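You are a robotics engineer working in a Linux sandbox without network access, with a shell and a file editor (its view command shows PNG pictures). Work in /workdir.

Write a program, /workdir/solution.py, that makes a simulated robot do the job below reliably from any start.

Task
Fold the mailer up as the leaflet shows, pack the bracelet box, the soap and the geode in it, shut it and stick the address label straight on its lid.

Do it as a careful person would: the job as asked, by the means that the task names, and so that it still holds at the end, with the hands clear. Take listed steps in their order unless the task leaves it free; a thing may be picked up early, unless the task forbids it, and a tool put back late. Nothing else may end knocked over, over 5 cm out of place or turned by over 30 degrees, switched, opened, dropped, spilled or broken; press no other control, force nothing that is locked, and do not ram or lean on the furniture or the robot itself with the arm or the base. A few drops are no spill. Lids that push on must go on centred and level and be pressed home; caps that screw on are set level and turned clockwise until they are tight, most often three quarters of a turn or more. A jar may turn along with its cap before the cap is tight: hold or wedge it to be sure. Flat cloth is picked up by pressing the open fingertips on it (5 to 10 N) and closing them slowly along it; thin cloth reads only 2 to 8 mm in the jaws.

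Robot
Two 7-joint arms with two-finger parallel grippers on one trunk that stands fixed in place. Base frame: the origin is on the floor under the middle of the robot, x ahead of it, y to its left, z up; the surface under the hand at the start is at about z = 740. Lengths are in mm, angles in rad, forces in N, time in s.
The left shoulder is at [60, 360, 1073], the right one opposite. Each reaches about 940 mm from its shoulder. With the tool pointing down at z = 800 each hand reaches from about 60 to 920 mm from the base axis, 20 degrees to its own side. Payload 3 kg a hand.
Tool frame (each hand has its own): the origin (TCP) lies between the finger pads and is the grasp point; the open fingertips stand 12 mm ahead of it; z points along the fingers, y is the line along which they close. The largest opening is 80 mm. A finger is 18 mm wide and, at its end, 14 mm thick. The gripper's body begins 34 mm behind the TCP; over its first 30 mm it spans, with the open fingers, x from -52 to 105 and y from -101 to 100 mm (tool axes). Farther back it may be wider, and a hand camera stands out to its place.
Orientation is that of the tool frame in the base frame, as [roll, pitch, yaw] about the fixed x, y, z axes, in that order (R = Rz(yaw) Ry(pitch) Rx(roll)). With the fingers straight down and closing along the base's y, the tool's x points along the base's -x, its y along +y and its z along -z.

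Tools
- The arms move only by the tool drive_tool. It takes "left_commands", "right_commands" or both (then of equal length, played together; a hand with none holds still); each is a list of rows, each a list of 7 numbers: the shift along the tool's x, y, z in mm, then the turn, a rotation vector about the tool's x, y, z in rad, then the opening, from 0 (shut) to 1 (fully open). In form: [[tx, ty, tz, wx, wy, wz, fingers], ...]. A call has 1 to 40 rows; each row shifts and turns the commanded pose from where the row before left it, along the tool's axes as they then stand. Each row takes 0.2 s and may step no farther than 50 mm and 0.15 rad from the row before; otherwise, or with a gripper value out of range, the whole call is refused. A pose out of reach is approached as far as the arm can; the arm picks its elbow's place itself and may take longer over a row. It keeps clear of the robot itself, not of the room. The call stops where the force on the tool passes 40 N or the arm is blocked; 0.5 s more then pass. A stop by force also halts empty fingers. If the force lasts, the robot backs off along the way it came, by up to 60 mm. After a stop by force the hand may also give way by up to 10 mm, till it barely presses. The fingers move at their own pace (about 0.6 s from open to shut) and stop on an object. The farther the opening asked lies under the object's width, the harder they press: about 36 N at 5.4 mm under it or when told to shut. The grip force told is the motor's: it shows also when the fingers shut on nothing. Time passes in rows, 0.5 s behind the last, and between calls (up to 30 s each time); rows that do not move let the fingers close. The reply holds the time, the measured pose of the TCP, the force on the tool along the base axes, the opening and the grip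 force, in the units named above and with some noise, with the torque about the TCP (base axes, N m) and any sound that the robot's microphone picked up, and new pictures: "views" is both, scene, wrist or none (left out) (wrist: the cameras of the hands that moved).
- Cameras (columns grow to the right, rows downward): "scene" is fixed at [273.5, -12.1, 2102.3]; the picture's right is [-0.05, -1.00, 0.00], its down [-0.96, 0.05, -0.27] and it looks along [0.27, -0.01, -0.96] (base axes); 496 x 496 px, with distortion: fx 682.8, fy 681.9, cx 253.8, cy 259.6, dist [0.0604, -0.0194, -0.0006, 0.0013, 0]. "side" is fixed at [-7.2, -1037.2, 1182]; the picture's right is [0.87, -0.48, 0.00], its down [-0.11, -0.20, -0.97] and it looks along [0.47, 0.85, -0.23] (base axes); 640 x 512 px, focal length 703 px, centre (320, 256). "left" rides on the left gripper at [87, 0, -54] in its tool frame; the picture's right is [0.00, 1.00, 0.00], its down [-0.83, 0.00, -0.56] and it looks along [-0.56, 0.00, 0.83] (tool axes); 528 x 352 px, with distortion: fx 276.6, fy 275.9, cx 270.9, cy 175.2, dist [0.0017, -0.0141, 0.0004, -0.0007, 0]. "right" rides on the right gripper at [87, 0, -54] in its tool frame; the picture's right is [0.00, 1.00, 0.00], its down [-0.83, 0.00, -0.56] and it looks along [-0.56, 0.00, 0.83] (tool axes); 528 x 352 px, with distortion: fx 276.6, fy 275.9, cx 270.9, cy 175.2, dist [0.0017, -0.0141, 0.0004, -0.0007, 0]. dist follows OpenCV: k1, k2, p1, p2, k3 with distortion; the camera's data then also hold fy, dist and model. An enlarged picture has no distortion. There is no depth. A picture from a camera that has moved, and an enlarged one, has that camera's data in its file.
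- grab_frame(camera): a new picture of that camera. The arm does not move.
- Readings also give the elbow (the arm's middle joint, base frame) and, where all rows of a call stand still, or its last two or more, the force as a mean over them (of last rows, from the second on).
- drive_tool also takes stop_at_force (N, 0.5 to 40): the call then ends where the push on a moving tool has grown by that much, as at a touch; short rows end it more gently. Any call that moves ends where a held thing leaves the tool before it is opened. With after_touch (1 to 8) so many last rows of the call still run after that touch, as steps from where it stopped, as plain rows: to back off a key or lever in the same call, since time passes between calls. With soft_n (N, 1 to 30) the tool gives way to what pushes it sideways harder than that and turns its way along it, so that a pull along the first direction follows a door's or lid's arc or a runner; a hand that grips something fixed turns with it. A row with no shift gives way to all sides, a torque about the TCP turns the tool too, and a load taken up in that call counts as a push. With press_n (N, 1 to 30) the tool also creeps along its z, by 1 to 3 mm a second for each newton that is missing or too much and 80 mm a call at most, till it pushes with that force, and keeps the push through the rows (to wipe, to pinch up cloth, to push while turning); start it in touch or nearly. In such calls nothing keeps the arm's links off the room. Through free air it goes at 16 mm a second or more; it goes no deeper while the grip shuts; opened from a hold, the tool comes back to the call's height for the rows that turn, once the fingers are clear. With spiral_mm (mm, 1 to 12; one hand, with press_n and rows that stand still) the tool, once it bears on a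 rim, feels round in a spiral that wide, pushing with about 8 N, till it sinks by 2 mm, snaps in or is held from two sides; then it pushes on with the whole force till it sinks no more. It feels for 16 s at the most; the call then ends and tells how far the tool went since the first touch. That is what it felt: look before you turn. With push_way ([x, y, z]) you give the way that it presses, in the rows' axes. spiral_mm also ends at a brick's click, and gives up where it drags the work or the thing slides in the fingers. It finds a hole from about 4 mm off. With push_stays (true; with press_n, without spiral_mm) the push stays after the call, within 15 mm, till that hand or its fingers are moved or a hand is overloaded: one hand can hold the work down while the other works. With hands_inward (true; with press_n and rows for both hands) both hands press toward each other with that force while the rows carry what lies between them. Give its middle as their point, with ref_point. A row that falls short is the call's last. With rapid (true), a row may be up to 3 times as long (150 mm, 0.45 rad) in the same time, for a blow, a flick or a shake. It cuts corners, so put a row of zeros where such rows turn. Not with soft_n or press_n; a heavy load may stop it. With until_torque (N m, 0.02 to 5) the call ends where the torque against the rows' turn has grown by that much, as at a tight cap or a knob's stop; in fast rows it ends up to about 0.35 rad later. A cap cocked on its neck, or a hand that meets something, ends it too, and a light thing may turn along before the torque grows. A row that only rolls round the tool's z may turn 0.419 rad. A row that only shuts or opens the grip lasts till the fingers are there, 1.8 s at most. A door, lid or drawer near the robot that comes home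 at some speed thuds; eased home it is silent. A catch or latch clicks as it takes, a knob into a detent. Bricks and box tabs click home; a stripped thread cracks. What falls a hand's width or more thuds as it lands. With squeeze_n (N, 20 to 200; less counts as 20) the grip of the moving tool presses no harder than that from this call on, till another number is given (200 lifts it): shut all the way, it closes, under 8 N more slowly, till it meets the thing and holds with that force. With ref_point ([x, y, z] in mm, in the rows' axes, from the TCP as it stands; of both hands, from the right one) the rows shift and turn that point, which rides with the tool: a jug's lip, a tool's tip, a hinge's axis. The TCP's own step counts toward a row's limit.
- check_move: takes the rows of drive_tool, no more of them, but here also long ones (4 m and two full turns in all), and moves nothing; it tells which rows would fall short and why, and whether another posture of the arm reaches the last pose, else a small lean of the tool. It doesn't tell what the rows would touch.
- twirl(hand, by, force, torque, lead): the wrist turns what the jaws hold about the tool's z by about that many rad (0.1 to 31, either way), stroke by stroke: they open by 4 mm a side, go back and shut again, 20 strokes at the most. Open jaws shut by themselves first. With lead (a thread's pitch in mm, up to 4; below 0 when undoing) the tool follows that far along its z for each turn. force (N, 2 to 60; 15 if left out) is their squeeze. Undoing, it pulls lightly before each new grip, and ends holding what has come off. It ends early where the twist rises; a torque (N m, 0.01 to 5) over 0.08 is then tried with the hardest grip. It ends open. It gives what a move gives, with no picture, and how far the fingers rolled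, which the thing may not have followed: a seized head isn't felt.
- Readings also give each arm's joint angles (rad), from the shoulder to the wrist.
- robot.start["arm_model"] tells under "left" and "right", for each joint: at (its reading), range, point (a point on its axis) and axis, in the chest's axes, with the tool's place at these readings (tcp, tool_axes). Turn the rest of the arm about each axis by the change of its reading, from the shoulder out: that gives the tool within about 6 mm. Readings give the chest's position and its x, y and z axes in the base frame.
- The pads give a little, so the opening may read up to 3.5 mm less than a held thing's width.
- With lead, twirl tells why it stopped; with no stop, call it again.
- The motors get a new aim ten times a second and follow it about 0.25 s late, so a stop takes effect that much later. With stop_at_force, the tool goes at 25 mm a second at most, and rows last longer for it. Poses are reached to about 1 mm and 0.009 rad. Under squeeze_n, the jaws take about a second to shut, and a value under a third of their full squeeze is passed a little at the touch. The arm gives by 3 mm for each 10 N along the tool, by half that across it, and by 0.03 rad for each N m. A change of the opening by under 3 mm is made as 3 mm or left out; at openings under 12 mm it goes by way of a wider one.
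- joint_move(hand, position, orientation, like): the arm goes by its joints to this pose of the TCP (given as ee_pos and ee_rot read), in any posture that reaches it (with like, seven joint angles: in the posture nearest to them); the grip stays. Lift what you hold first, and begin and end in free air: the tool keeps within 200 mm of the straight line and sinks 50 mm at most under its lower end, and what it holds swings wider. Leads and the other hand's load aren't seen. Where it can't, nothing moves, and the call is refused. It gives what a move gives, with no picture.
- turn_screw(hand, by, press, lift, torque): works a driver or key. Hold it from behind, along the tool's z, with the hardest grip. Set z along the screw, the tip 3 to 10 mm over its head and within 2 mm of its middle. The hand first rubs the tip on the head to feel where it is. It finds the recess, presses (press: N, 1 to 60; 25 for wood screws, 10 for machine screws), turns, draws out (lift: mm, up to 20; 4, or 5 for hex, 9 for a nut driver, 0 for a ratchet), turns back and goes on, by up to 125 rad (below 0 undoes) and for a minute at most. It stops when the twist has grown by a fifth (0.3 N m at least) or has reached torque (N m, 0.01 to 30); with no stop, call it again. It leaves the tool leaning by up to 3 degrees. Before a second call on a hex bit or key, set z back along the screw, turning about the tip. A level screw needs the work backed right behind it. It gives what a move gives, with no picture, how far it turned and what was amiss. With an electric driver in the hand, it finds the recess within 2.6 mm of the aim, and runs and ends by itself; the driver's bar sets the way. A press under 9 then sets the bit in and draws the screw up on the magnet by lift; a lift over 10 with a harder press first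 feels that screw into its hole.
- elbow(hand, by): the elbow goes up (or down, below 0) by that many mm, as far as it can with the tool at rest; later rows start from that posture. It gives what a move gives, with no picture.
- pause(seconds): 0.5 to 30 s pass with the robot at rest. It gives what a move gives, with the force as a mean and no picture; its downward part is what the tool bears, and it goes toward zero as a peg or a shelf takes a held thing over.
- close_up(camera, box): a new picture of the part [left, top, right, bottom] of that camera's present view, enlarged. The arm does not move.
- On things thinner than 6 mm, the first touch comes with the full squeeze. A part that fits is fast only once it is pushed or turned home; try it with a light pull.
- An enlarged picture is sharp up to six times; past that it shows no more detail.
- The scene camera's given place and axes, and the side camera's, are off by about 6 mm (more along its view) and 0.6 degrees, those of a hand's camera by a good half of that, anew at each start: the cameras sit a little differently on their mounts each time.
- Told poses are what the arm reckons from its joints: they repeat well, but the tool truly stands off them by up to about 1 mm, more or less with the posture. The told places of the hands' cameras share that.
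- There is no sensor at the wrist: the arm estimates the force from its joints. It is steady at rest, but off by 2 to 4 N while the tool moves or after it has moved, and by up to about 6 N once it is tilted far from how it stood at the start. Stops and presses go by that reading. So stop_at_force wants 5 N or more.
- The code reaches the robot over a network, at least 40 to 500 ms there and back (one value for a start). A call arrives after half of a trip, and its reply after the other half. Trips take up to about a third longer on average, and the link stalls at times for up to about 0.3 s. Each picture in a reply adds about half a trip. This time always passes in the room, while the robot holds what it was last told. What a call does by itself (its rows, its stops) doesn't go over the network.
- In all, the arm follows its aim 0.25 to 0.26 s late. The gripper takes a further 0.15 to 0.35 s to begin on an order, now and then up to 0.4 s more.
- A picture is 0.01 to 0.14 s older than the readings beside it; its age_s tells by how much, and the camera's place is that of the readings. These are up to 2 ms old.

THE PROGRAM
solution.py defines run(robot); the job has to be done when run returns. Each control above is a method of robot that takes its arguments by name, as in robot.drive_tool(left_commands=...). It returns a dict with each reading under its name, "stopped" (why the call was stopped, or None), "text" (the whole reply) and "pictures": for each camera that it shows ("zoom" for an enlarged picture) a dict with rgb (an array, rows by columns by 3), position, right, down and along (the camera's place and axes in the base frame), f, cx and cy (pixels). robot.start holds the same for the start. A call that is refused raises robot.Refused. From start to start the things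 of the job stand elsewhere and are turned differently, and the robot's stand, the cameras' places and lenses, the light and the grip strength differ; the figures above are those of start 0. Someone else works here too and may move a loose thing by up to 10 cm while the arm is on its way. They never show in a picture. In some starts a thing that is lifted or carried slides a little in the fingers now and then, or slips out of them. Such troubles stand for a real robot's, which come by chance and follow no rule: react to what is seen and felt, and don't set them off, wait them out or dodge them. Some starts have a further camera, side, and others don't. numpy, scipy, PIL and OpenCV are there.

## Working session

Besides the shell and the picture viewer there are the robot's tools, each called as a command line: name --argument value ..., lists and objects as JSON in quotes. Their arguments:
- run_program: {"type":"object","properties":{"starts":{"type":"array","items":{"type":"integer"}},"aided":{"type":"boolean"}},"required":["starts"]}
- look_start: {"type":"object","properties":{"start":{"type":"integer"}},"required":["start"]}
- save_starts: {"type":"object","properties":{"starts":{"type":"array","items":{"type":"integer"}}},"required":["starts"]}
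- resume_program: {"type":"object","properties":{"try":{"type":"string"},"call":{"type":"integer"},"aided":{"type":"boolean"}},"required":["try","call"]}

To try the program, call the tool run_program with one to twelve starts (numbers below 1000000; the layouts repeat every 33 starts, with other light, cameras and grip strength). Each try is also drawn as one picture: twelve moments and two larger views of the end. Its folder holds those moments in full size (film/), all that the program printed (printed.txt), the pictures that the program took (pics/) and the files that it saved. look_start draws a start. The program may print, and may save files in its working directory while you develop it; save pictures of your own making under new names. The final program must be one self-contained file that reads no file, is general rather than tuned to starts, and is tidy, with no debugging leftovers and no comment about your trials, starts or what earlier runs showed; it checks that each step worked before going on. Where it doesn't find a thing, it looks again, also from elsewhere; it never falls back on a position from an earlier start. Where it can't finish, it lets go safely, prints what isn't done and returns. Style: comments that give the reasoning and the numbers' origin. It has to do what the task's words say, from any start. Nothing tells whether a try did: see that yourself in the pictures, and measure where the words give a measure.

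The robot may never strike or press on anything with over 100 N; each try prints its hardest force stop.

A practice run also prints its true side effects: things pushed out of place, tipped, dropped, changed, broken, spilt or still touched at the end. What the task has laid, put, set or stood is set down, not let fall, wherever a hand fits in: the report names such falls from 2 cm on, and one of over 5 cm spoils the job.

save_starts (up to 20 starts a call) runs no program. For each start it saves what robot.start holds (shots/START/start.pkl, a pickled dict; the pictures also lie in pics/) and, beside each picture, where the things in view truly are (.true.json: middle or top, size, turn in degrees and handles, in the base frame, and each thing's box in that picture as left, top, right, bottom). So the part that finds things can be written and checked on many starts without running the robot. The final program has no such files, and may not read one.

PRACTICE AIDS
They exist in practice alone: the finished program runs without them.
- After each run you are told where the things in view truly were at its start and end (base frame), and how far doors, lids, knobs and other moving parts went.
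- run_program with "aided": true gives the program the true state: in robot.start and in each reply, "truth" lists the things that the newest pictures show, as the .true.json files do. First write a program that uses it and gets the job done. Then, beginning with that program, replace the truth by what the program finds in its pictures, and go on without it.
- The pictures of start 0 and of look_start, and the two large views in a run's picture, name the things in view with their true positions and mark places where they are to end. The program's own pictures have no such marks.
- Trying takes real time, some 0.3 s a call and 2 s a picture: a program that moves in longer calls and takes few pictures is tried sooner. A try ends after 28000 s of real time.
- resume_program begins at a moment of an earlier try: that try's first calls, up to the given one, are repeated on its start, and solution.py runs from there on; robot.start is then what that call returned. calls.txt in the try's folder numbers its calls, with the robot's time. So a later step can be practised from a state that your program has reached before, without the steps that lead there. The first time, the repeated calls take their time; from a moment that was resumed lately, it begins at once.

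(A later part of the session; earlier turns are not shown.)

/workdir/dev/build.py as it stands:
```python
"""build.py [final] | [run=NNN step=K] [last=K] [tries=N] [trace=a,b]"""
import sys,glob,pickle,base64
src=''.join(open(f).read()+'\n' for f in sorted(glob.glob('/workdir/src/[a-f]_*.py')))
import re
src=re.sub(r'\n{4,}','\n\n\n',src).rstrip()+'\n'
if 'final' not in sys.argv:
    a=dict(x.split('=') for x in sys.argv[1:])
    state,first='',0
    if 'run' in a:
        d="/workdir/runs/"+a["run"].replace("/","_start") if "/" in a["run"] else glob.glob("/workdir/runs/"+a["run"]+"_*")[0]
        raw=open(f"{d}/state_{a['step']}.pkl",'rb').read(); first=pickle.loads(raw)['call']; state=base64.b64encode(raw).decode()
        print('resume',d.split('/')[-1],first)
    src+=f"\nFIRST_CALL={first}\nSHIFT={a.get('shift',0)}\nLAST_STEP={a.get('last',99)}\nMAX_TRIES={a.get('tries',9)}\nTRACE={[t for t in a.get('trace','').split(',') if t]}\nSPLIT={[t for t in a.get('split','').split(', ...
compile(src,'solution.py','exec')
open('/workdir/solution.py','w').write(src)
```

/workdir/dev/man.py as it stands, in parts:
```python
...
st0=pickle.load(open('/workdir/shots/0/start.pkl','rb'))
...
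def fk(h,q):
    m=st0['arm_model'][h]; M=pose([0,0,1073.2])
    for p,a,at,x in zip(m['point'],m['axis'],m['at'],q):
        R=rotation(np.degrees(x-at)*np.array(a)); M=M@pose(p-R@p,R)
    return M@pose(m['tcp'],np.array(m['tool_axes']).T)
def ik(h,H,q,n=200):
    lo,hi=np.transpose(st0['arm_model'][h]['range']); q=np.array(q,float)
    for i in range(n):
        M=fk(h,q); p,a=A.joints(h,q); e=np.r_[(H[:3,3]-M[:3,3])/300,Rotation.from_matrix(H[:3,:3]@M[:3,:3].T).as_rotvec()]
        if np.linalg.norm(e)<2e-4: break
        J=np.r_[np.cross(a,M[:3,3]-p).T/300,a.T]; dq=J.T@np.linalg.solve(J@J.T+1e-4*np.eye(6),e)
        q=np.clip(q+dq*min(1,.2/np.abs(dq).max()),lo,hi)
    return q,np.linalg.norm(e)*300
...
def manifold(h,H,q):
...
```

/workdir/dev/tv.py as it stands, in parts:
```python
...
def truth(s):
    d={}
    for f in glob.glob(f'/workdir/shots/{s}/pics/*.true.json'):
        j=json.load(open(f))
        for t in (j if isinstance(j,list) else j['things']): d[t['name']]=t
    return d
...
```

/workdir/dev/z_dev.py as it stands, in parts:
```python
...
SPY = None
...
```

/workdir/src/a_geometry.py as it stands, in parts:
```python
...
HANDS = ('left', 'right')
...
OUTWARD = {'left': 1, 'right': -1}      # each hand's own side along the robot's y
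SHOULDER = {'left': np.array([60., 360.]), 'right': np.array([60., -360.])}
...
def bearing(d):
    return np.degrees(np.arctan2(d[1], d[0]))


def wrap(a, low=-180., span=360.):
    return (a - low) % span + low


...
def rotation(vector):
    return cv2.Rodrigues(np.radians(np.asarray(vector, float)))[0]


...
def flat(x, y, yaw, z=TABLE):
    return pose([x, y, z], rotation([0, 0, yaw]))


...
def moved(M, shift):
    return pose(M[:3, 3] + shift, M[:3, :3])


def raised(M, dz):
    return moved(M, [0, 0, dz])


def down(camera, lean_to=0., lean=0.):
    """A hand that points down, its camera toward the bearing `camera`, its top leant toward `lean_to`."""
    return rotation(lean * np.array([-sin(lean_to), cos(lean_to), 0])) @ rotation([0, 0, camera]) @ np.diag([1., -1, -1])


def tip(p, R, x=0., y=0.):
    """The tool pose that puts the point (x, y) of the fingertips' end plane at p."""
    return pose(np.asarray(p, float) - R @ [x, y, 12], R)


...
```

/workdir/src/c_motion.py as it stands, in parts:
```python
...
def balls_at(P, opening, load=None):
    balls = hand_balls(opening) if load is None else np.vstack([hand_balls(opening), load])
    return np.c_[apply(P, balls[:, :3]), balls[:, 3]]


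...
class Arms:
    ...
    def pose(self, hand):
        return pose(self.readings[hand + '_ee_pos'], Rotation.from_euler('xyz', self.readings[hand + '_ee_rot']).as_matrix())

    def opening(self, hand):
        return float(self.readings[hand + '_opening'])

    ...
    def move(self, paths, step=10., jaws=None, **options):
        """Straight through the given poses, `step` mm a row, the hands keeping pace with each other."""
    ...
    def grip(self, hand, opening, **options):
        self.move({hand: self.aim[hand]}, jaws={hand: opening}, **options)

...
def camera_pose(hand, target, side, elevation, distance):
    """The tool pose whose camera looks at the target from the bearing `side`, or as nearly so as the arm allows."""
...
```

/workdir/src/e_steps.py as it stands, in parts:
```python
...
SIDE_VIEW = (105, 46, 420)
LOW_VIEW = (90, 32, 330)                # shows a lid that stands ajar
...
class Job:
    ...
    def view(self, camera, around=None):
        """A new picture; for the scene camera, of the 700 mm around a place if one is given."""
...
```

```bash
cd /workdir && grep -n -A12 "^444 " runs/087_start0/log.txt | cut -c1-150; ls runs/087_start0/pics | wc -l; sed -n 1,40p dev/tv.py
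```

```text
435:444 782s move_box:1620 move 5 |r [510.7  34.7 838. ] F[1 0 0] o59.6
436-446 789s move_box:1621>look:1256>stand_by:1244 travel 31 |l [ 545.6  249.8 1048.9] F[1 0 0] o79.6 e68f |r [ 544.3 -129.2 1049.6] F[ 0 -1 -1] o79.6
437-447 close_up scene pic 81
438-448 grab_frame left pic 82
439-449 grab_frame right pic 83
440-   LOOK - FAILED true: x=509 y=-135 yaw=75 F=90 B=90 lfe=90 lo=90 li=86 rbe=90 rfe=90 ro=90 rt=90 ri=90 [2.4s ]
441-451 794s move_box:1621>look:1256>stand_by:1244 travel 5 |l [ 499.9  197.8 1068.4] F[1 1 0] o79.6 |r [ 499.4  -77.8 1068.5] F[ 1  0 -1] o79.6
442-452 close_up scene pic 84
443-453 grab_frame left pic 85
444-454 grab_frame right pic 86
445-   LOOK - FAILED true: x=517 y=-38 yaw=73 F=90 B=90 lfe=90 lo=90 li=86 rbe=89 rfe=89 ro=90 rt=90 ri=90 [2.6s ]
446-456 799s move_box:1621>look:1256>stand_by:1244 travel 7 |l [ 609.5  207.2 1079.5] F[-1  0  0] o79.6 e-18 |r [ 610.1  -87.9 1078.3] F[ 0 -1 -1] o79
447-457 close_up scene pic 87
366
import json,glob,pickle,time,sys
from PIL import Image
for _f in sorted(glob.glob('/workdir/src/[a-f]_*.py')): exec(compile(open(_f).read(),_f,'exec'))
np.set_printoptions(precision=1, suppress=True, linewidth=200)
def truth(s):
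    d={}
    for f in glob.glob(f'/workdir/shots/{s}/pics/*.true.json'):
        j=json.load(open(f))
        for t in (j if isinstance(j,list) else j['things']): d[t['name']]=t
    return d
def balls_of(r):
    out=[]
    for h in HANDS:
        b=hand_balls(r[h+'_opening']); out.append(np.c_[apply(pose(r[h+'_ee_pos'],Rotation.from_euler('xyz',r[h+'_ee_rot']).as_matrix()),b[:,:3]),b[:,3]])
    return np.vstack(out)
def shot(s):
    st=pickle.load(open(f'/workdir/shots/{s}/start.pkl','rb')); mounts=[Camera(c) for c in ('scene','left','right')]
    return [View(st['pictures'][c.name],c,balls_of(st)) for c in mounts],truth(s),st
def overlay(view,rgb,state,rows=None,k=1):
    im=cv2.resize(np.ascontiguousarray(rgb),None,fx=k,fy=k,interpolation=cv2.INTER_CUBIC)
    for n,f in panel_frames(state).items():
        cv2.polylines(im,[np.int32(np.clip(((view.project(apply(f,OUTLINE[n]))[0]+.5)*k-.5)*8,-3e4,3e4))],True,(255,255,0),1,cv2.LINE_AA,3)
    if rows is not None:
        for r in rows: cv2.circle(im,tuple(np.int32((r[6:8]+.5)*k)),1,(255,0,0),-1)
    return im
def look(run,n):
    """views, rgbs and record of a look of a run"""
    d='/workdir/runs/'+run.replace('/','_start'); rec=pickle.load(open(f'{d}/look_{n}.pkl','rb')); views=[];rgbs=[]
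    for m in rec['views']:
        f=sorted((p for p in glob.glob(f"{d}/pics/*.png") if '/000_' not in p),key=lambda p:int(p.split('/')[-1].split('_')[0]))[m['pic']-1]; j=json.load(open(f[:-4]+'.json')); j['rgb']=np.array(Image.open(f).convert('RGB'))
        c=Camera(m['camera']); c.error=m['error']; c.gain=m['gain']; views.append(View(j,c,m['balls'])); rgbs.append(j['rgb'])
    return views,rgbs,rec
def show(run,n,state=None,out='/tmp/look.png',k=1):
    views,rgbs,rec=look(run,n); ims=[overlay(v,r,state or rec['found'],k=k) for v,r in zip(views,rgbs)]
    ims=[cv2.resize(i,None,fx=352*k/i.shape[0],fy=352*k/i.shape[0],interpolation=cv2.INTER_AREA) for i in ims]
    Image.fromarray(np.hstack(ims)).save(out)
def runviews(run,count=99):
    """survey views of a run (first pictures), with the final calibration"""
    d='/workdir/runs/'+run.replace('/','_start'); st=pickle.load(open(d+'/state_1.pkl','rb')); cams={}
    for n,c in st['cameras'].items(): cams[n]=Camera(n); cams[n].__dict__.update(c)
```

```bash
cd /workdir && python3 - <<'EOF'
import glob
from PIL import Image
fs=sorted((p for p in glob.glob("runs/087_start0/pics/*.png") if '/000_' not in p),key=lambda p:int(p.split('/')[-1].split('_')[0]))
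ims=[Image.open(fs[i-1]).convert('RGB') for i in (82,83,85,86)]
W=Image.new('RGB',(1056,704))
for k,i in enumerate(ims): W.paste(i,((k%2)*528,(k//2)*352))
W.save('/tmp/a.png')
EOF
```

```text
(no output)
```

View /tmp/a.png

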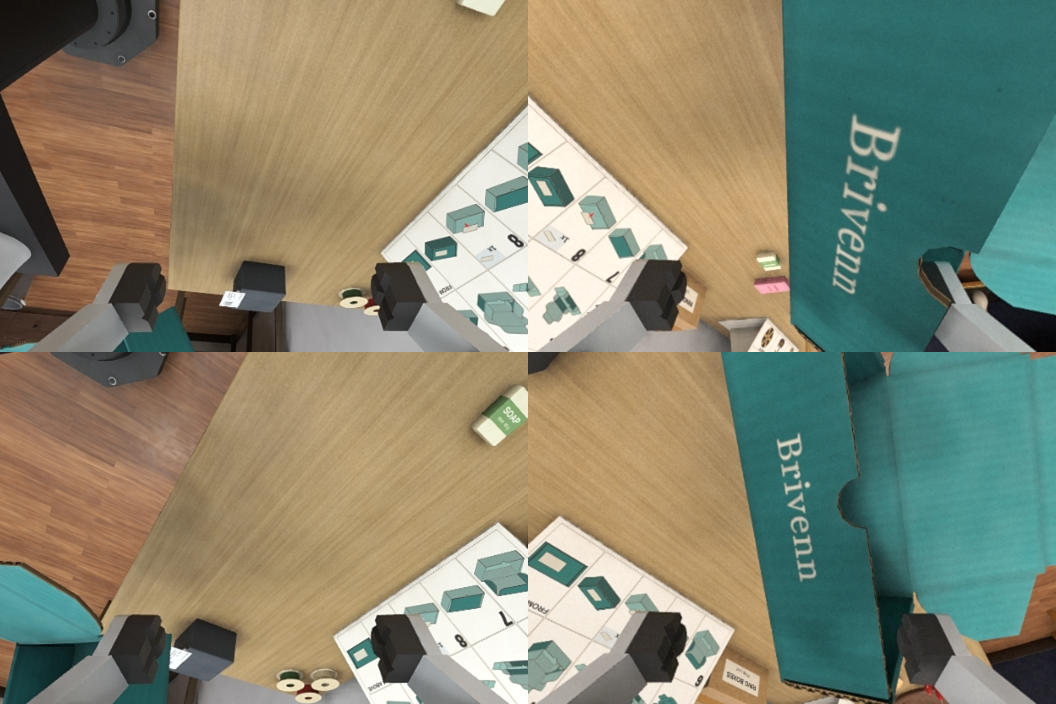

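```bash
cd /workdir && cat > dev/x4.py <<'EOF'
def experiment(job):
    arms = job.arms
    arms.jaws['right'] = 0.
    def snap(tag):
        for c in ('right', 'left'):
            job.view(c)
        m = SPY.truth['mailer']
        print(tag, SPY.n, m['centre'], m['yaw'], m.get('tilt'), arms.pose('right')[:3, 3], arms.opening('right'))
    snap('held')
    arms.grip('right', 60.)
    snap('open')
    for k in range(2):
        arms.move({'right': raised(arms.aim['right'], 25)})
        snap('up')
EOF
python3 dev/build.py run=087/0 step=13 exp=x4
```

```text
resume 087_start0 432
```

resume_program --try "087_start0" --call 442 --aided true

```text
start 0: the program ran to its end; ended at 785 s after 13 calls; force stops 1, the hardest at 40 N; side effects: mailer front is still touched; picture: runs/088_start0/film.png
truly, at the start (base frame, mm): mailer middle [581.0, -15.0, 741.0], turned -92.0 degrees; bracelet box middle [807.0, 230.0, 749.0], turned -89.0 degrees; mailer inside top [585.0, -15.0, 743.0], turned -92.0 degrees; soap middle [740.0, 326.0, 749.0], turned 148.0 degrees; geode middle [561.0, 294.0, 749.0], turned -91.0 degrees; address label middle [613.0, -336.0, 815.0], turned -92.0 degrees; mailer right back ear middle [659.0, -131.0, 741.0], turned to 0.0 degrees (shut 90.0, open 0.0); mailer right inner wall middle [575.0, -202.0, 741.0], turned to 0.0 degrees (shut 90.0, open 0.0); mailer right wall top middle [576.0, -170.0, 741.0], turned to 0.0 degrees (shut 90.0, open 0.0); label feeder middle [673.0, -338.0, 777.0], turned -92.0 degrees; mailer right outer wall middle [577.0, -138.0, 741.0], turned to -0.0 degrees (shut 90.0, open 0.0); mailer right lid wing middle [743.0, -124.0, 741.0], turned to 0.0 degrees (shut 90.0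, open 0.0); mailer left inner wall middle [587.0, 171.0, 741.0], turned to 0.0 degrees (shut 90.0, open 0.0); mailer right front ear middle [496.0, -126.0, 741.0], turned to -0.0 degrees (shut 90.0, open 0.0); mailer left wall top middle [586.0, 140.0, 741.0], turned to 0.0 degrees (shut 90.0, open 0.0); mailer back wall middle [665.0, -18.0, 741.0], turned to -0.0 degrees (shut 90.0, open 0.0)
truly, at the end (base frame, mm): mailer middle [556.0, 61.0, 771.0], turned -90.0 degrees; bracelet box middle [790.0, 490.0, 749.0], turned -90.0 degrees; mailer inside top [560.0, 61.0, 770.0], turned -90.0 degrees; soap middle [755.0, 362.0, 749.0], turned 1.0 degrees; geode middle [669.0, 452.0, 749.0], turned -173.0 degrees; address label middle [613.0, -336.0, 815.0], turned -92.0 degrees; mailer front wall middle [527.0, 61.0, 825.0], turned to 90.7 degrees (shut 90.0, open 0.0); mailer right front ear middle [547.0, -29.0, 811.0], turned to 89.5 degrees (shut 90.0, open 0.0); mailer right inner wall middle [573.0, -25.0, 796.0], turned to 89.6 degrees (shut 90.0, open 0.0); mailer right outer wall middle [572.0, -33.0, 795.0], turned to 89.5 degrees (shut 90.0, open 0.0); mailer right wall top middle [589.0, -29.0, 819.0], turned to 89.7 degrees (shut 90.0, open 0.0); mailer right back ear middle [597.0, -29.0, 777.0], turned to 89.5 degrees (shut 90.0, open 0.0); mailer left front ear middle [546.0, 151.0, 811.0], turned to 89.5 degrees (shut 90.0, open 0.0); mailer back wall middle [617.0, 61.0, 765.0], turned to 89.5 degrees (shut 90.0, open 0.0); mailer left inner wall middle [572.0, 147.0, 795.0], turned to 86.2 degrees (shut 90.0, open 0.0); mailer left wall top middle [588.0, 151.0, 819.0], turned to 93.0 degrees (shut 90.0, open 0.0)
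truly, parts that move: mailer right back ear turns from 90 (shut) to 0 (open) degrees: 0 at the start, -2.7 to 140.6 on the way, 89.5 at the end; mailer right inner wall turns from 90 (shut) to 0 (open) degrees: 0 at the start, 0 to 103.6 on the way, 89.6 at the end; mailer right wall top turns from 90 (shut) to 0 (open) degrees: 0 at the start, -0.3 to 98.2 on the way, 89.7 at the end; mailer right outer wall turns from 90 (shut) to 0 (open) degrees: -0 at the start, -0 to 90.4 on the way, 89.5 at the end; mailer right lid wing turns from 90 (shut) to 0 (open) degrees: 0 at the start, 0 to 0.1 on the way, 0 at the end; mailer left inner wall turns from 90 (shut) to 0 (open) degrees: 0 at the start, 0 to 108.3 on the way, 86.2 at the end; mailer right front ear turns from 90 (shut) to 0 (open) degrees: -0 at the start, -2 to 140 on the way, 89.5 at the end; mailer left wall top turns from 90 (shut) to 0 (open) degrees: 0 at the start, -0.4 to 98.1 on the way, 93 at the end
held 436 [565.0, 61.0, 742.0] -90.0 0 [510.9  34.8 788.1] 2.4
open 439 [593.0, 61.0, 742.0] -90.0 0 [510.9  34.9 788.5] 59.6
up 442 [579.0, 61.0, 755.0] -90.0 14 [511.6  34.5 812.8] 59.6
up 445 [556.0, 61.0, 771.0] -90.0 34 [511.5  34.7 837.9] 59.6
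```

```bash
cd /workdir && ls runs/088_start0/pics | grep png && python3 - <<'EOF'
import glob
from PIL import Image
fs=sorted((p for p in glob.glob("runs/088_start0/pics/*right.png") if '/000_' not in p),key=lambda p:int(p.split('/')[-1].split('_')[0]))
W=Image.new('RGB',(1056,704))
for k,f in enumerate(fs[-4:]): W.paste(Image.open(f).convert('RGB'),((k%2)*528,(k//2)*352))
W.save('/tmp/a.png')
EOF
```

```text
495_scene.png
496_right.png
497_left.png
499_right.png
500_left.png
502_right.png
503_left.png
505_right.png
506_left.png
```

View /tmp/a.png

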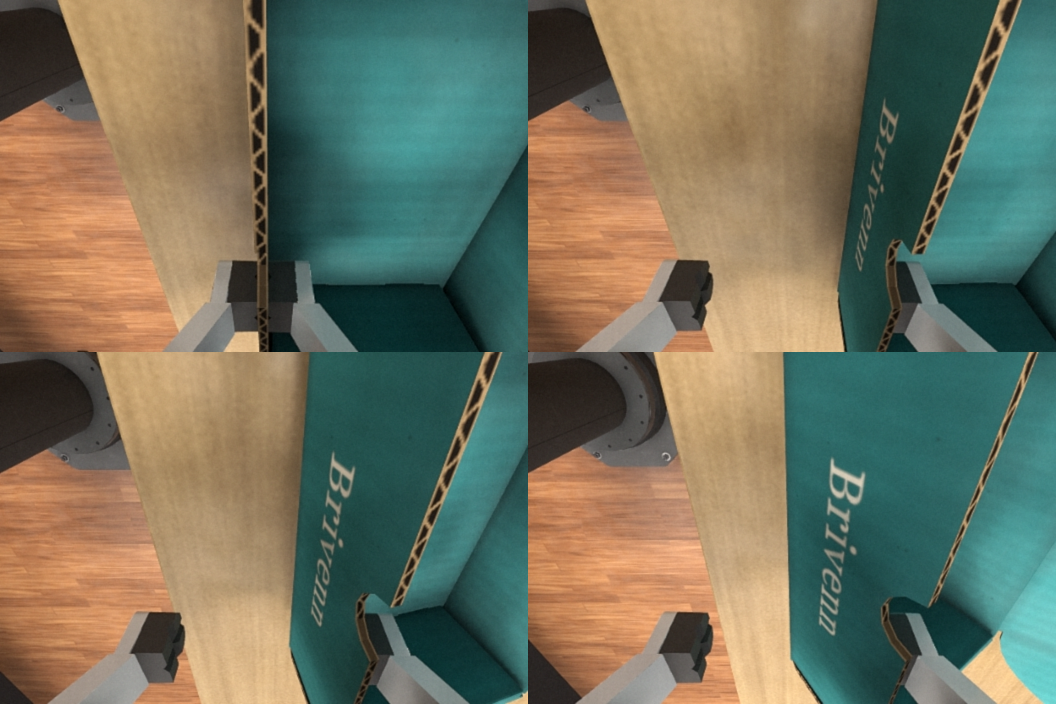

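```bash
cd /workdir && cat > dev/x4.py <<'EOF'
def experiment(job):
    arms = job.arms
    arms.jaws['right'] = 0.
    def where():
        job.view('left')
        m = SPY.truth['mailer']
        return np.array(m['centre'][:2]), m.get('tilt')
    def stuck(tag):
        a, _ = where()
        arms.move({'right': moved(arms.aim['right'], [8, 0, 0])}, 4)
        b, tilt = where()
        print(tag, (b - a).round(1), tilt, arms.readings['right_force'])
        arms.move({'right': moved(arms.aim['right'], [-8, 0, 0])}, 4)
        return np.linalg.norm(b - a) > 3
    arms.grip('right', 20.)
    if not stuck('open'): return
    P = arms.aim['right']
    arms.move({'right': raised(P, -6)}, 2); print(arms.readings['right_force'])
    if not stuck('down'): return
    P = arms.aim['right']
    for a in (10, -10):
        arms.move({'right': P @ pose([0, 0, 0], rotation([a, 0, 0]))}); print(arms.readings['right_force'])
        arms.move({'right': P})
        if not stuck(f'tilt {a}'): return
    arms.grip('right', 0., squeeze_n=20); arms.grip('right', 20.)
    if not stuck('regrip'): return
EOF
python3 dev/build.py run=087/0 step=13 exp=x4
```

```text
resume 087_start0 432
```

resume_program --try "087_start0" --call 442 --aided true

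```text
start 0: the program ran to its end; ended at 787 s after 12 calls; force stops 0; side effects: none; picture: runs/089_start0/film.png
truly, at the start (base frame, mm): mailer middle [581.0, -15.0, 741.0], turned -92.0 degrees; bracelet box middle [807.0, 230.0, 749.0], turned -89.0 degrees; mailer inside top [585.0, -15.0, 743.0], turned -92.0 degrees; soap middle [740.0, 326.0, 749.0], turned 148.0 degrees; geode middle [561.0, 294.0, 749.0], turned -91.0 degrees; address label middle [613.0, -336.0, 815.0], turned -92.0 degrees; mailer right back ear middle [659.0, -131.0, 741.0], turned to 0.0 degrees (shut 90.0, open 0.0); mailer right inner wall middle [575.0, -202.0, 741.0], turned to 0.0 degrees (shut 90.0, open 0.0); mailer right wall top middle [576.0, -170.0, 741.0], turned to 0.0 degrees (shut 90.0, open 0.0); label feeder middle [673.0, -338.0, 777.0], turned -92.0 degrees; mailer right outer wall middle [577.0, -138.0, 741.0], turned to -0.0 degrees (shut 90.0, open 0.0); mailer right lid wing middle [743.0, -124.0, 741.0], turned to 0.0 degrees (shut 90.0, open 0.0); mailer left inner wall middle [587.0, 171.0, 741.0], turned to 0.0 degrees (shut 90.0, open 0.0); mailer right front ear middle [496.0, -126.0, 741.0], turned to -0.0 degrees (shut 90.0, open 0.0); mailer left wall top middle [586.0, 140.0, 741.0], turned to 0.0 degrees (shut 90.0, open 0.0); mailer back wall middle [665.0, -18.0, 741.0], turned to -0.0 degrees (shut 90.0, open 0.0)
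truly, at the end (base frame, mm): mailer middle [573.0, 61.0, 741.0], turned -90.0 degrees; bracelet box middle [790.0, 490.0, 749.0], turned -90.0 degrees; mailer inside top [577.0, 61.0, 743.0], turned -90.0 degrees; soap middle [755.0, 362.0, 749.0], turned 1.0 degrees; address label middle [613.0, -336.0, 815.0], turned -92.0 degrees; mailer front wall middle [520.0, 61.0, 770.0], turned to 90.9 degrees (shut 90.0, open 0.0); mailer right inner wall middle [573.0, -26.0, 771.0], turned to 89.6 degrees (shut 90.0, open 0.0); mailer right wall top middle [573.0, -29.0, 800.0], turned to 89.7 degrees (shut 90.0, open 0.0); mailer right outer wall middle [573.0, -33.0, 771.0], turned to 89.5 degrees (shut 90.0, open 0.0); mailer right back ear middle [603.0, -29.0, 769.0], turned to 89.5 degrees (shut 90.0, open 0.0); mailer back wall middle [627.0, 61.0, 771.0], turned to 89.5 degrees (shut 90.0, open 0.0); mailer left inner wall middle [574.0, 147.0, 771.0], turned to 86.3 degrees (shut 90.0, open 0.0); mailer left wall top middle [574.0, 151.0, 799.0], turned to 93.0 degrees (shut 90.0, open 0.0); mailer left outer wall middle [574.0, 154.0, 771.0], turned to 89.5 degrees (shut 90.0, open 0.0); mailer lid middle [651.0, 60.0, 847.0], turned to -25.7 degrees (shut 90.0, open 0.0); mailer right lid wing middle [651.0, -43.0, 847.0], turned to 0.0 degrees (shut 90.0, open 0.0)
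truly, parts that move: mailer right back ear turns from 90 (shut) to 0 (open) degrees: 0 at the start, 0 to 89.5 on the way, 89.5 at the end; mailer right inner wall turns from 90 (shut) to 0 (open) degrees: 0 at the start, 0 to 89.6 on the way, 89.6 at the end; mailer right wall top turns from 90 (shut) to 0 (open) degrees: 0 at the start, 0 to 89.7 on the way, 89.7 at the end; mailer right outer wall turns from 90 (shut) to 0 (open) degrees: -0 at the start, -0 to 89.5 on the way, 89.5 at the end; mailer right lid wing turns from 90 (shut) to 0 (open) degrees: 0 at the start, 0 to 0 on the way, 0 at the end; mailer left inner wall turns from 90 (shut) to 0 (open) degrees: 0 at the start, 0 to 86.3 on the way, 86.3 at the end; mailer right front ear turns from 90 (shut) to 0 (open) degrees: -0 at the start, -0 to 89.5 on the way, 89.5 at the end; mailer left wall top turns from 90 (shut) to 0 (open) degrees: 0 at the start, 0 to 93.1 on the way, 93 at the end
open [8. 0.] 0 [-0.5, 0.3, 0.3]
[0.2, -0.1, 0.3]
down [0. 0.] 0 [0.4, 0.1, -0.7]
```

```bash
cd /workdir && cat > dev/x4.py <<'EOF'
def experiment(job):
    arms = job.arms
    arms.jaws['right'] = 0.
    rng = np.random.default_rng(1)
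    def where():
        job.view('left')
        m = SPY.truth['mailer']
        return flat(*m['centre'][:2], m['yaw'])
    arms.grip('right', 20.)
    arms.move({'right': raised(arms.aim['right'], -6)}, 2)
    arms.grip('right', 40.)
    M = where()
    out = []
    for k in range(90):
        z, force = (36, 30, 42)[k % 3], (30, 20)[k // 3 % 2]
        handle = tip([rng.uniform(22, 30), -54 + rng.uniform(-1.5, 1.5), z + rng.uniform(-1, 1)], down(180 + rng.uniform(-1, 1)))
        arms.move({'right': M @ handle}, 8)
        arms.grip('right', 0., squeeze_n=force)
        goal = flat(550 + 15 * (-1) ** k, 61, -90)
        arms.move({'right': goal @ handle}, 12)
        arms.grip('right', 30.)
        M = where()
        off = (np.linalg.inv(goal) @ M)[1, 3]
        if abs(off) > 7:
            arms.move({'right': raised(arms.aim['right'], -6)}, 2)
            arms.grip('right', 50.)
            M2 = where()
            out.append((k, z, force, round(off), round((np.linalg.inv(M) @ M2)[1, 3])))
            M = M2
            if abs(out[-1][-1]) > 5:
                break
    print(k, out)
EOF
python3 dev/build.py run=087/0 step=13 exp=x4
```

```text
resume 087_start0 432
```

resume_program --try "087_start0" --call 442 --aided true

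```text
start 0: the program ran to its end; ended at 1060 s after 245 calls; force stops 0; side effects: none; picture: runs/090_start0/film.png
truly, at the start (base frame, mm): mailer middle [581.0, -15.0, 741.0], turned -92.0 degrees; bracelet box middle [807.0, 230.0, 749.0], turned -89.0 degrees; mailer inside top [585.0, -15.0, 743.0], turned -92.0 degrees; soap middle [740.0, 326.0, 749.0], turned 148.0 degrees; geode middle [561.0, 294.0, 749.0], turned -91.0 degrees; address label middle [613.0, -336.0, 815.0], turned -92.0 degrees; mailer right back ear middle [659.0, -131.0, 741.0], turned to 0.0 degrees (shut 90.0, open 0.0); mailer right inner wall middle [575.0, -202.0, 741.0], turned to 0.0 degrees (shut 90.0, open 0.0); mailer right wall top middle [576.0, -170.0, 741.0], turned to 0.0 degrees (shut 90.0, open 0.0); label feeder middle [673.0, -338.0, 777.0], turned -92.0 degrees; mailer right outer wall middle [577.0, -138.0, 741.0], turned to -0.0 degrees (shut 90.0, open 0.0); mailer right lid wing middle [743.0, -124.0, 741.0], turned to 0.0 degrees (shut 90.0, open 0.0); mailer left inner wall middle [587.0, 171.0, 741.0], turned to 0.0 degrees (shut 90.0, open 0.0); mailer right front ear middle [496.0, -126.0, 741.0], turned to -0.0 degrees (shut 90.0, open 0.0); mailer left wall top middle [586.0, 140.0, 741.0], turned to 0.0 degrees (shut 90.0, open 0.0); mailer back wall middle [665.0, -18.0, 741.0], turned to -0.0 degrees (shut 90.0, open 0.0)
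truly, at the end (base frame, mm): mailer middle [588.0, 61.0, 741.0], turned -90.0 degrees; bracelet box middle [790.0, 490.0, 749.0], turned -90.0 degrees; mailer inside top [592.0, 61.0, 743.0], turned -90.0 degrees; soap middle [755.0, 362.0, 749.0], turned 1.0 degrees; address label middle [613.0, -336.0, 815.0], turned -92.0 degrees; mailer front wall middle [535.0, 61.0, 770.0], turned to 91.2 degrees (shut 90.0, open 0.0); mailer right inner wall middle [588.0, -26.0, 771.0], turned to 89.8 degrees (shut 90.0, open 0.0); mailer right wall top middle [588.0, -30.0, 800.0], turned to 89.5 degrees (shut 90.0, open 0.0); mailer right outer wall middle [588.0, -33.0, 771.0], turned to 89.5 degrees (shut 90.0, open 0.0); mailer right back ear middle [618.0, -30.0, 769.0], turned to 89.5 degrees (shut 90.0, open 0.0); mailer back wall middle [642.0, 60.0, 771.0], turned to 89.7 degrees (shut 90.0, open 0.0); mailer left inner wall middle [589.0, 147.0, 771.0], turned to 86.6 degrees (shut 90.0, open 0.0); mailer left wall top middle [589.0, 151.0, 799.0], turned to 92.7 degrees (shut 90.0, open 0.0); mailer left outer wall middle [589.0, 154.0, 771.0], turned to 89.5 degrees (shut 90.0, open 0.0); mailer lid middle [665.0, 60.0, 847.0], turned to -24.7 degrees (shut 90.0, open 0.0); mailer right lid wing middle [664.0, -43.0, 848.0], turned to 0.0 degrees (shut 90.0, open 0.0)
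truly, parts that move: mailer right back ear turns from 90 (shut) to 0 (open) degrees: 0 at the start, 0 to 89.5 on the way, 89.5 at the end; mailer right inner wall turns from 90 (shut) to 0 (open) degrees: 0 at the start, 0 to 89.8 on the way, 89.8 at the end; mailer right wall top turns from 90 (shut) to 0 (open) degrees: 0 at the start, 0 to 89.7 on the way, 89.5 at the end; mailer right outer wall turns from 90 (shut) to 0 (open) degrees: -0 at the start, -0 to 89.5 on the way, 89.5 at the end; mailer right lid wing turns from 90 (shut) to 0 (open) degrees: 0 at the start, 0 to 0 on the way, 0 at the end; mailer left inner wall turns from 90 (shut) to 0 (open) degrees: 0 at the start, 0 to 86.6 on the way, 86.6 at the end; mailer right front ear turns from 90 (shut) to 0 (open) degrees: -0 at the start, -0 to 89.5 on the way, 89.5 at the end; mailer left wall top turns from 90 (shut) to 0 (open) degrees: 0 at the start, 0 to 93.1 on the way, 92.7 at the end
42 [(6, 36, 30, 14, -1), (12, 36, 30, 14, 1), (15, 36, 20, -10, 0), (19, 30, 30, -12, 0), (24, 36, 30, 13, 0), (28, 30, 20, -12, 1), (40, 30, 20, -12, 1), (42, 36, 30, 15, 8)]
```

```bash
cd /workdir && cat > dev/x4.py <<'EOF'
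def experiment(job):
    arms = job.arms
    arms.jaws['right'] = 0.
    rng = np.random.default_rng(2)
    def where():
        job.view('left')
        m = SPY.truth['mailer']
        return flat(*m['centre'][:2], m['yaw'])
    arms.grip('right', 20.)
    arms.move({'right': raised(arms.aim['right'], -6)}, 2)
    arms.grip('right', 40.)
    M = where()
    kinds = [(42, 0.), (36, 1.8), (45, 0.), (42, 1.8)]
    out = {kind: [] for kind in kinds}
    errs = {kind: [] for kind in kinds}
    for k in range(128):
        kind = z, asked = kinds[k % 4]
        handle = tip([rng.uniform(22, 30), -54 + rng.uniform(-1.5, 1.5), z + rng.uniform(-1, 1)], down(180 + rng.uniform(-1, 1)))
        arms.move({'right': M @ handle}, 8)
        arms.grip('right', asked, squeeze_n=20)
        opening = arms.opening('right')
        goal = flat(550 + rng.uniform(-20, 20), 61 + rng.uniform(-15, 15), -90 + rng.uniform(-12, 12))
        arms.move({'right': goal @ handle}, 12)
        arms.grip('right', 30.)
        M = where()
        E = np.linalg.inv(goal) @ M
        if abs(E[1, 3]) > 7:
            for n, way in enumerate(([0, 0, -6], [0, 0, -6], [0, 0, -6], [0, 0, -6])):
                arms.move({'right': moved(arms.aim['right'], way)}, 2)
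                arms.grip('right', 42. + 12 * n)
                M, before = where(), M
                if abs((np.linalg.inv(before) @ M)[1, 3]) < 3:
                    break
            else:
                print('stays stuck'); break
            out[kind].append((k, round(E[1, 3]), n + 1))
        else:
            errs[kind].append([abs(E[0, 3]), abs(bearing(E[:, 0])), opening])
    for kind in kinds:
        print(kind, out[kind], len(errs[kind]), np.max(errs[kind], 0), np.mean(errs[kind], 0))
EOF
python3 dev/build.py run=087/0 step=13 exp=x4
```

```text
resume 087_start0 432
```

resume_program --try "087_start0" --call 442 --aided true

```text
start 0: the program ran to its end; ended at 1568 s after 658 calls; force stops 0; side effects: none; picture: runs/091_start0/film.png
truly, at the start (base frame, mm): mailer middle [581.0, -15.0, 741.0], turned -92.0 degrees; bracelet box middle [807.0, 230.0, 749.0], turned -89.0 degrees; mailer inside top [585.0, -15.0, 743.0], turned -92.0 degrees; soap middle [740.0, 326.0, 749.0], turned 148.0 degrees; geode middle [561.0, 294.0, 749.0], turned -91.0 degrees; address label middle [613.0, -336.0, 815.0], turned -92.0 degrees; mailer right back ear middle [659.0, -131.0, 741.0], turned to 0.0 degrees (shut 90.0, open 0.0); mailer right inner wall middle [575.0, -202.0, 741.0], turned to 0.0 degrees (shut 90.0, open 0.0); mailer right wall top middle [576.0, -170.0, 741.0], turned to 0.0 degrees (shut 90.0, open 0.0); label feeder middle [673.0, -338.0, 777.0], turned -92.0 degrees; mailer right outer wall middle [577.0, -138.0, 741.0], turned to -0.0 degrees (shut 90.0, open 0.0); mailer right lid wing middle [743.0, -124.0, 741.0], turned to 0.0 degrees (shut 90.0, open 0.0); mailer left inner wall middle [587.0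, 171.0, 741.0], turned to 0.0 degrees (shut 90.0, open 0.0); mailer right front ear middle [496.0, -126.0, 741.0], turned to -0.0 degrees (shut 90.0, open 0.0); mailer left wall top middle [586.0, 140.0, 741.0], turned to 0.0 degrees (shut 90.0, open 0.0); mailer back wall middle [665.0, -18.0, 741.0], turned to -0.0 degrees (shut 90.0, open 0.0)
truly, at the end (base frame, mm): mailer middle [548.0, 76.0, 741.0], turned -80.0 degrees; bracelet box middle [790.0, 490.0, 749.0], turned -90.0 degrees; mailer inside top [552.0, 77.0, 743.0], turned -80.0 degrees; soap middle [755.0, 362.0, 749.0], turned 1.0 degrees; address label middle [613.0, -336.0, 815.0], turned -92.0 degrees; mailer front wall middle [495.0, 66.0, 770.0], turned to 90.3 degrees (shut 90.0, open 0.0); mailer right front ear middle [535.0, -18.0, 769.0], turned to 89.5 degrees (shut 90.0, open 0.0); mailer right wall top middle [564.0, -12.0, 800.0], turned to 89.5 degrees (shut 90.0, open 0.0); mailer right inner wall middle [564.0, -9.0, 771.0], turned to 89.7 degrees (shut 90.0, open 0.0); mailer right outer wall middle [565.0, -16.0, 771.0], turned to 89.5 degrees (shut 90.0, open 0.0); mailer right back ear middle [594.0, -7.0, 769.0], turned to 89.5 degrees (shut 90.0, open 0.0); mailer back wall middle [601.0, 86.0, 771.0], turned to 89.7 degrees (shut 90.0, open 0.0); mailer left inner wall middle [532.0, 161.0, 771.0], turned to 86.6 degrees (shut 90.0, open 0.0); mailer left wall top middle [532.0, 165.0, 799.0], turned to 92.7 degrees (shut 90.0, open 0.0); mailer left outer wall middle [531.0, 168.0, 771.0], turned to 89.5 degrees (shut 90.0, open 0.0); mailer lid middle [623.0, 90.0, 847.0], turned to -25.0 degrees (shut 90.0, open 0.0)
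truly, parts that move: mailer right back ear turns from 90 (shut) to 0 (open) degrees: 0 at the start, 0 to 89.5 on the way, 89.5 at the end; mailer right inner wall turns from 90 (shut) to 0 (open) degrees: 0 at the start, 0 to 89.7 on the way, 89.7 at the end; mailer right wall top turns from 90 (shut) to 0 (open) degrees: 0 at the start, 0 to 89.7 on the way, 89.5 at the end; mailer right outer wall turns from 90 (shut) to 0 (open) degrees: -0 at the start, -0 to 89.5 on the way, 89.5 at the end; mailer right lid wing turns from 90 (shut) to 0 (open) degrees: 0 at the start, 0 to 0 on the way, 0 at the end; mailer left inner wall turns from 90 (shut) to 0 (open) degrees: 0 at the start, 0 to 86.6 on the way, 86.6 at the end; mailer right front ear turns from 90 (shut) to 0 (open) degrees: -0 at the start, -0 to 89.5 on the way, 89.5 at the end; mailer left wall top turns from 90 (shut) to 0 (open) degrees: 0 at the start, 0 to 93.1 on the way, 92.7 at the end
(42, 0.0) [] 32 [2.3 1.4 2.8] [0.7 0.5 2.7]
(36, 1.8) [(5, -12, 2), (69, -11, 1), (121, -8, 1)] 29 [11.1  1.9 10.8] [1.9 0.7 3.8]
(45, 0.0) [] 32 [2.3 1.2 2.8] [0.7 0.5 2.7]
(42, 1.8) [] 32 [11.7  1.2  4.8] [1.2 0.4 3.1]
```

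```bash
cd /workdir && cat > /tmp/p.py <<'EOF'
exec(open('/workdir/dev/man.py').read())
for h in HANDS:
  for tx,ty in ((490,-10),(570,200),(620,30),(520,30)):
    for turn,el,d in (SIDE_VIEW,LOW_VIEW,(125,52,420),(85,56,420)):
        H=camera_pose(h,np.array([tx,ty,785.]),OUTWARD[h]*turn,el,d)
        b=np.radians(bearing(H[:2,3]-SHOULDER[h])); o=OUTWARD[h]
        q0,e=ik(h,H,[-b,.1,0,2.1,0,1,st0['arm_model'][h]['at'][6]-np.radians(wrap(OUTWARD[h]*turn-180))*0])
        man=manifold(h,H,q0)
        seed=q0.copy(); seed[0]=-b-o*1.2; seed[1]=.35; seed[2]=o*1.2
        best=min(man,key=lambda q:np.linalg.norm(q-seed))
        # both branches
        alt=[ik(h,H,seed)[0]]
        print(h[0],tx,ty,turn,'top',q0,round(out(h,H,q0)),'| seed',alt[0],round(out(h,H,alt[0])))
EOF
python3 /tmp/p.py | cut -c1-170
```

```text
l 490 -10 105 top [ 0.49 -0.42 -0.09  2.59  0.13  0.86 -0.98] 10 | seed [-1.94  0.58  2.36  2.58 -0.35  0.9  -0.61] 128
l 490 -10 90 top [ 0.42 -0.06 -0.07  2.54  0.69  0.63 -1.78] 6 | seed [-1.01 -0.24  1.35  2.5   0.96  0.8  -1.96] -67
l 490 -10 125 top [ 0.62 -0.46 -0.02  2.57  0.02  0.97 -0.37] 3 | seed [-1.73  0.64  2.39  2.55 -0.46  1.07  0.02] 139
l 490 -10 85 top [ 0.47 -0.16 -0.01  2.23 -0.    1.07 -1.19] 0 | seed [-0.8  -0.43  1.15  2.21  0.43  1.15 -1.52] -120
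l 570 200 105 top [-0.03 -0.25 -0.08  2.41  0.19  0.96 -1.53] 7 | seed [-1.27 -0.52  1.06  2.37  0.69  1.15 -1.91] -140
l 570 200 90 top [-0.17  0.11  0.03  2.28  0.54  0.89 -2.09] 13 | seed [-1.21  0.22  1.08  2.3   0.31  0.82 -1.93] 70
l 570 200 125 top [ 0.1  -0.43 -0.06  2.53  0.04  1.   -0.94] 7 | seed [-2.26  0.61  2.36  2.51 -0.42  1.07 -0.57] 137
l 570 200 85 top [ 0.01 -0.08  0.01  2.14  0.    1.08 -1.63] 0 | seed [-1.32 -0.29  1.27  2.13  0.31  1.12 -1.87] -83
l 620 30 105 top [ 0.24 -0.07 -0.01  2.24  0.2   0.9  -1.2 ] 3 | seed [-1.12 -0.27  1.29  2.22  0.51  0.99 -1.42] -77
l 620 30 90 top [ 0.06  0.24  0.13  2.13  0.56  0.77 -1.8 ] 21 | seed [-0.69  0.37  0.9   2.16  0.2   0.69 -1.55] 95
l 620 30 125 top [ 0.39 -0.16 -0.01  2.28  0.04  0.97 -0.6 ] 1 | seed [-0.87 -0.43  1.16  2.25  0.5   1.07 -0.94] -119
l 620 30 85 top [ 0.25  0.15  0.07  1.85 -0.01  1.14 -1.34] 3 | seed [-0.68  0.3   1.09  1.84 -0.29  1.17 -1.15] 69
l 520 30 105 top [ 0.38 -0.37 -0.09  2.55  0.15  0.88 -1.11] 9 | seed [-2.01  0.54  2.32  2.54 -0.31  0.9  -0.76] 124
l 520 30 90 top [ 0.27 -0.01 -0.04  2.47  0.66  0.7  -1.85] 7 | seed [-1.07 -0.04  1.3   2.46  0.71  0.72 -1.88] -4
l 520 30 125 top [ 0.5  -0.45 -0.03  2.55  0.02  0.97 -0.49] 3 | seed [-1.84  0.62  2.38  2.53 -0.45  1.06 -0.11] 137
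l 520 30 85 top [ 0.37 -0.13 -0.    2.19 -0.    1.07 -1.29] 0 | seed [-0.93 -0.38  1.2   2.18  0.39  1.14 -1.59] -107
r 490 -10 105 top [ 0.17 -0.45  0.18  2.61  0.28  0.9  -1.14] -29 | seed [ 2.47  0.74 -2.22  2.55  0.82  1.16 -1.55] -187
r 490 -10 90 top [ 0.11 -0.08  0.19  2.55  0.71  0.66 -1.83] 0 | seed [ 2.1   0.28 -1.82  2.51  0.98  0.84 -2.01] -80
r 490 -10 125 top [ 0.16 -0.54  0.38  2.59  0.26  1.01 -0.6 ] -66 | seed [ 2.58  0.92 -2.19  2.53  0.79  1.29 -1.03] -229
r 490 -10 85 top [ 0.09 -0.2   0.32  2.26  0.07  1.07 -1.28] -20 | seed [ 1.45 -0.33 -0.95  2.25 -0.3   1.11 -1.  ] 83
r 570 200 105 top [ 0.09  0.09  0.57  2.07  0.07  0.86 -0.69] 17 | seed [ 1.59  0.14 -0.96  2.06  0.29  0.88 -0.84] -29
r 570 200 90 top [ 0.14  0.37  0.48  2.05  0.35  0.56 -1.28] 55 | seed [ 1.4   0.51 -0.9   1.98  1.06  0.87 -1.69] -91
r 570 200 125 top [ 0.02  0.14  0.8   1.97 -0.1   1.01 -0.09] 27 | seed [ 1.48  0.13 -0.72  1.97  0.11  1.01 -0.24] -23
r 570 200 85 top [ 0.14  0.43  0.64  1.55 -0.27  1.25 -0.83] 53 | seed [ 1.34  0.49 -0.84  1.54  0.38  1.27 -1.21] -75
r 620 30 105 top [ 0.02 -0.03  0.31  2.19  0.2   0.89 -1.09] 0 | seed [ 1.69 -0.11 -1.33  2.19  0.04  0.88 -0.98] 36
r 620 30 90 top [-0.1   0.29  0.41  2.1   0.45  0.7  -1.63] 44 | seed [ 1.03  0.39 -0.8   2.06  0.91  0.91 -1.9 ] -61
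r 620 30 125 top [ 0.04 -0.09  0.44  2.19  0.09  0.97 -0.53] -12 | seed [ 1.56 -0.17 -1.03  2.19 -0.14  0.98 -0.36] 45
r 620 30 85 top [ 0.01  0.24  0.43  1.76 -0.11  1.16 -1.19] 25 | seed [ 1.21  0.34 -0.92  1.75  0.29  1.19 -1.44] -65
r 520 30 105 top [ 0.14 -0.31  0.26  2.49  0.29  0.87 -1.08] -27 | seed [ 2.42  0.62 -2.1   2.44  0.78  1.09 -1.45] -165
r 520 30 90 top [ 0.08  0.03  0.29  2.43  0.67  0.64 -1.74] 9 | seed [ 1.66  0.13 -1.3   2.41  0.84  0.73 -1.86] -33
r 520 30 125 top [ 0.12 -0.38  0.45  2.46  0.23  0.98 -0.54] -55 | seed [ 1.31 -0.44 -0.67  2.46 -0.3   0.99 -0.12] 89
r 520 30 85 top [ 0.06 -0.06  0.4   2.11  0.03  1.08 -1.2 ] -7 | seed [ 1.59 -0.12 -1.08  2.11 -0.12  1.09 -1.1 ] 31
```

```bash
cd /workdir && cat > /tmp/p.py <<'EOF'
exec(open('/workdir/dev/man.py').read())
h='left'
for tx,ty in ((490,-10),(570,200),(620,30),(520,30)):
    for turn,el,d in (SIDE_VIEW,LOW_VIEW):
        H=camera_pose(h,np.array([tx,ty,785.]),OUTWARD[h]*turn,el,d)
        b=np.radians(bearing(H[:2,3]-SHOULDER[h]))
        q0,e=ik(h,H,[-b,.1,0,2.1,0,1,-1])
        res=[]
        for s in (-2.6,-2,-1.2,1.2,2,2.6):
          for q2 in (.5,-.5):
            q,e=ik(h,H,[np.clip(-b+s,-2.8,2.8),q2,-s,*q0[3:]])
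            if e>1 or np.sign(q[1])!=np.sign(q2): continue
            B=np.array([balls_at(fk(h,q+t*(q0-q)),80) for t in np.linspace(0,1,21)])
            P=np.array([fk(h,q+t*(q0-q))[:3,3] for t in np.linspace(0,1,21)])-H[:3,3]
            low=(B[...,2]-B[...,3]).min(1)
            res.append(f"e{out(h,H,q):.0f}/{q[0]:.1f}:{np.linalg.norm(P,axis=1).max():.0f},{(low-low[0]).min():.0f}")
        print(tx,ty,turn,round(H[2,3]),*res)
EOF
python3 /tmp/p.py | cut -c1-250; grep -B1 -A1 joint_move runs/087_start0/calls.txt | tail -8
```

```text
490 -10 105 1049 e59/-2.3:177,-185 e111/-2.0:186,-191 e-129/-0.4:20,-0 e123/-2.0:188,-194 e-117/-0.4:16,-0 e-130/2.7:183,-194 e114/1.1:14,0 e-113/2.8:180,-191 e122/1.2:16,0 e-103/2.9:178,-189
490 -10 90 946 e17/-2.2:31,-32 e45/-1.7:43,-44 e-55/-1.0:24,-0 e-34/-0.8:12,-0 e-55/2.2:47,-49 e49/1.5:12,-0 e-30/2.4:36,-37 e-9/2.9:29,-31
570 200 105 1049 e44/-2.7:117,-127 e94/-2.4:130,-140 e-106/-1.1:25,0 e106/-2.3:134,-145 e-92/-1.0:20,-0 e-105/2.0:128,-139 e97/0.8:18,-0 e-88/2.1:123,-133 e108/0.9:22,0 e-38/2.6:114,-123
570 200 90 946 e-11/-2.7:61,0 e-53/-2.2:81,0 e72/-1.2:20,-21 e-58/1.0:24,-25 e91/1.8:80,0 e67/2.0:69,0 e31/2.5:57,0
620 30 105 1049 e17/-2.3:40,-43 e48/-1.8:53,-57 e-44/-0.9:16,-0 e-63/2.1:61,-67 e53/1.4:17,0 e-40/2.3:49,-54 e-12/2.8:39,-43
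620 30 90 946 e-26/-2.4:147,0 e109/-0.8:29,-30 e-72/-2.1:165,0 e95/-0.7:22,-23 e-92/-2.0:176,0 e-76/1.1:31,-32 e109/2.4:162,0 e91/2.5:154,0 e49/2.8:142,0
520 30 105 1049 e56/-2.4:161,-170 e107/-2.1:171,-179 e-123/-0.6:21,-0 e118/-2.0:174,-181 e-111/-0.5:17,-0 e-123/2.6:168,-180 e110/1.1:15,0 e-107/2.6:165,-176 e118/1.1:18,-0 e-72/2.9:159,-170
520 30 90 946 e9/-2.3:6,-6 e17/-1.7:10,-10 e-3/-1.0:3,-0 e20/1.5:5,-0 e-1/2.2:7,-8 e4/2.8:5,-6
656 1016.6 s joint_move
657 1016.8 s check_move
--
701 1065.0 s pause
702 1066.0 s joint_move
703 1067.4 s joint_move
704 1068.4 s joint_move
705 1068.7 s check_move
```

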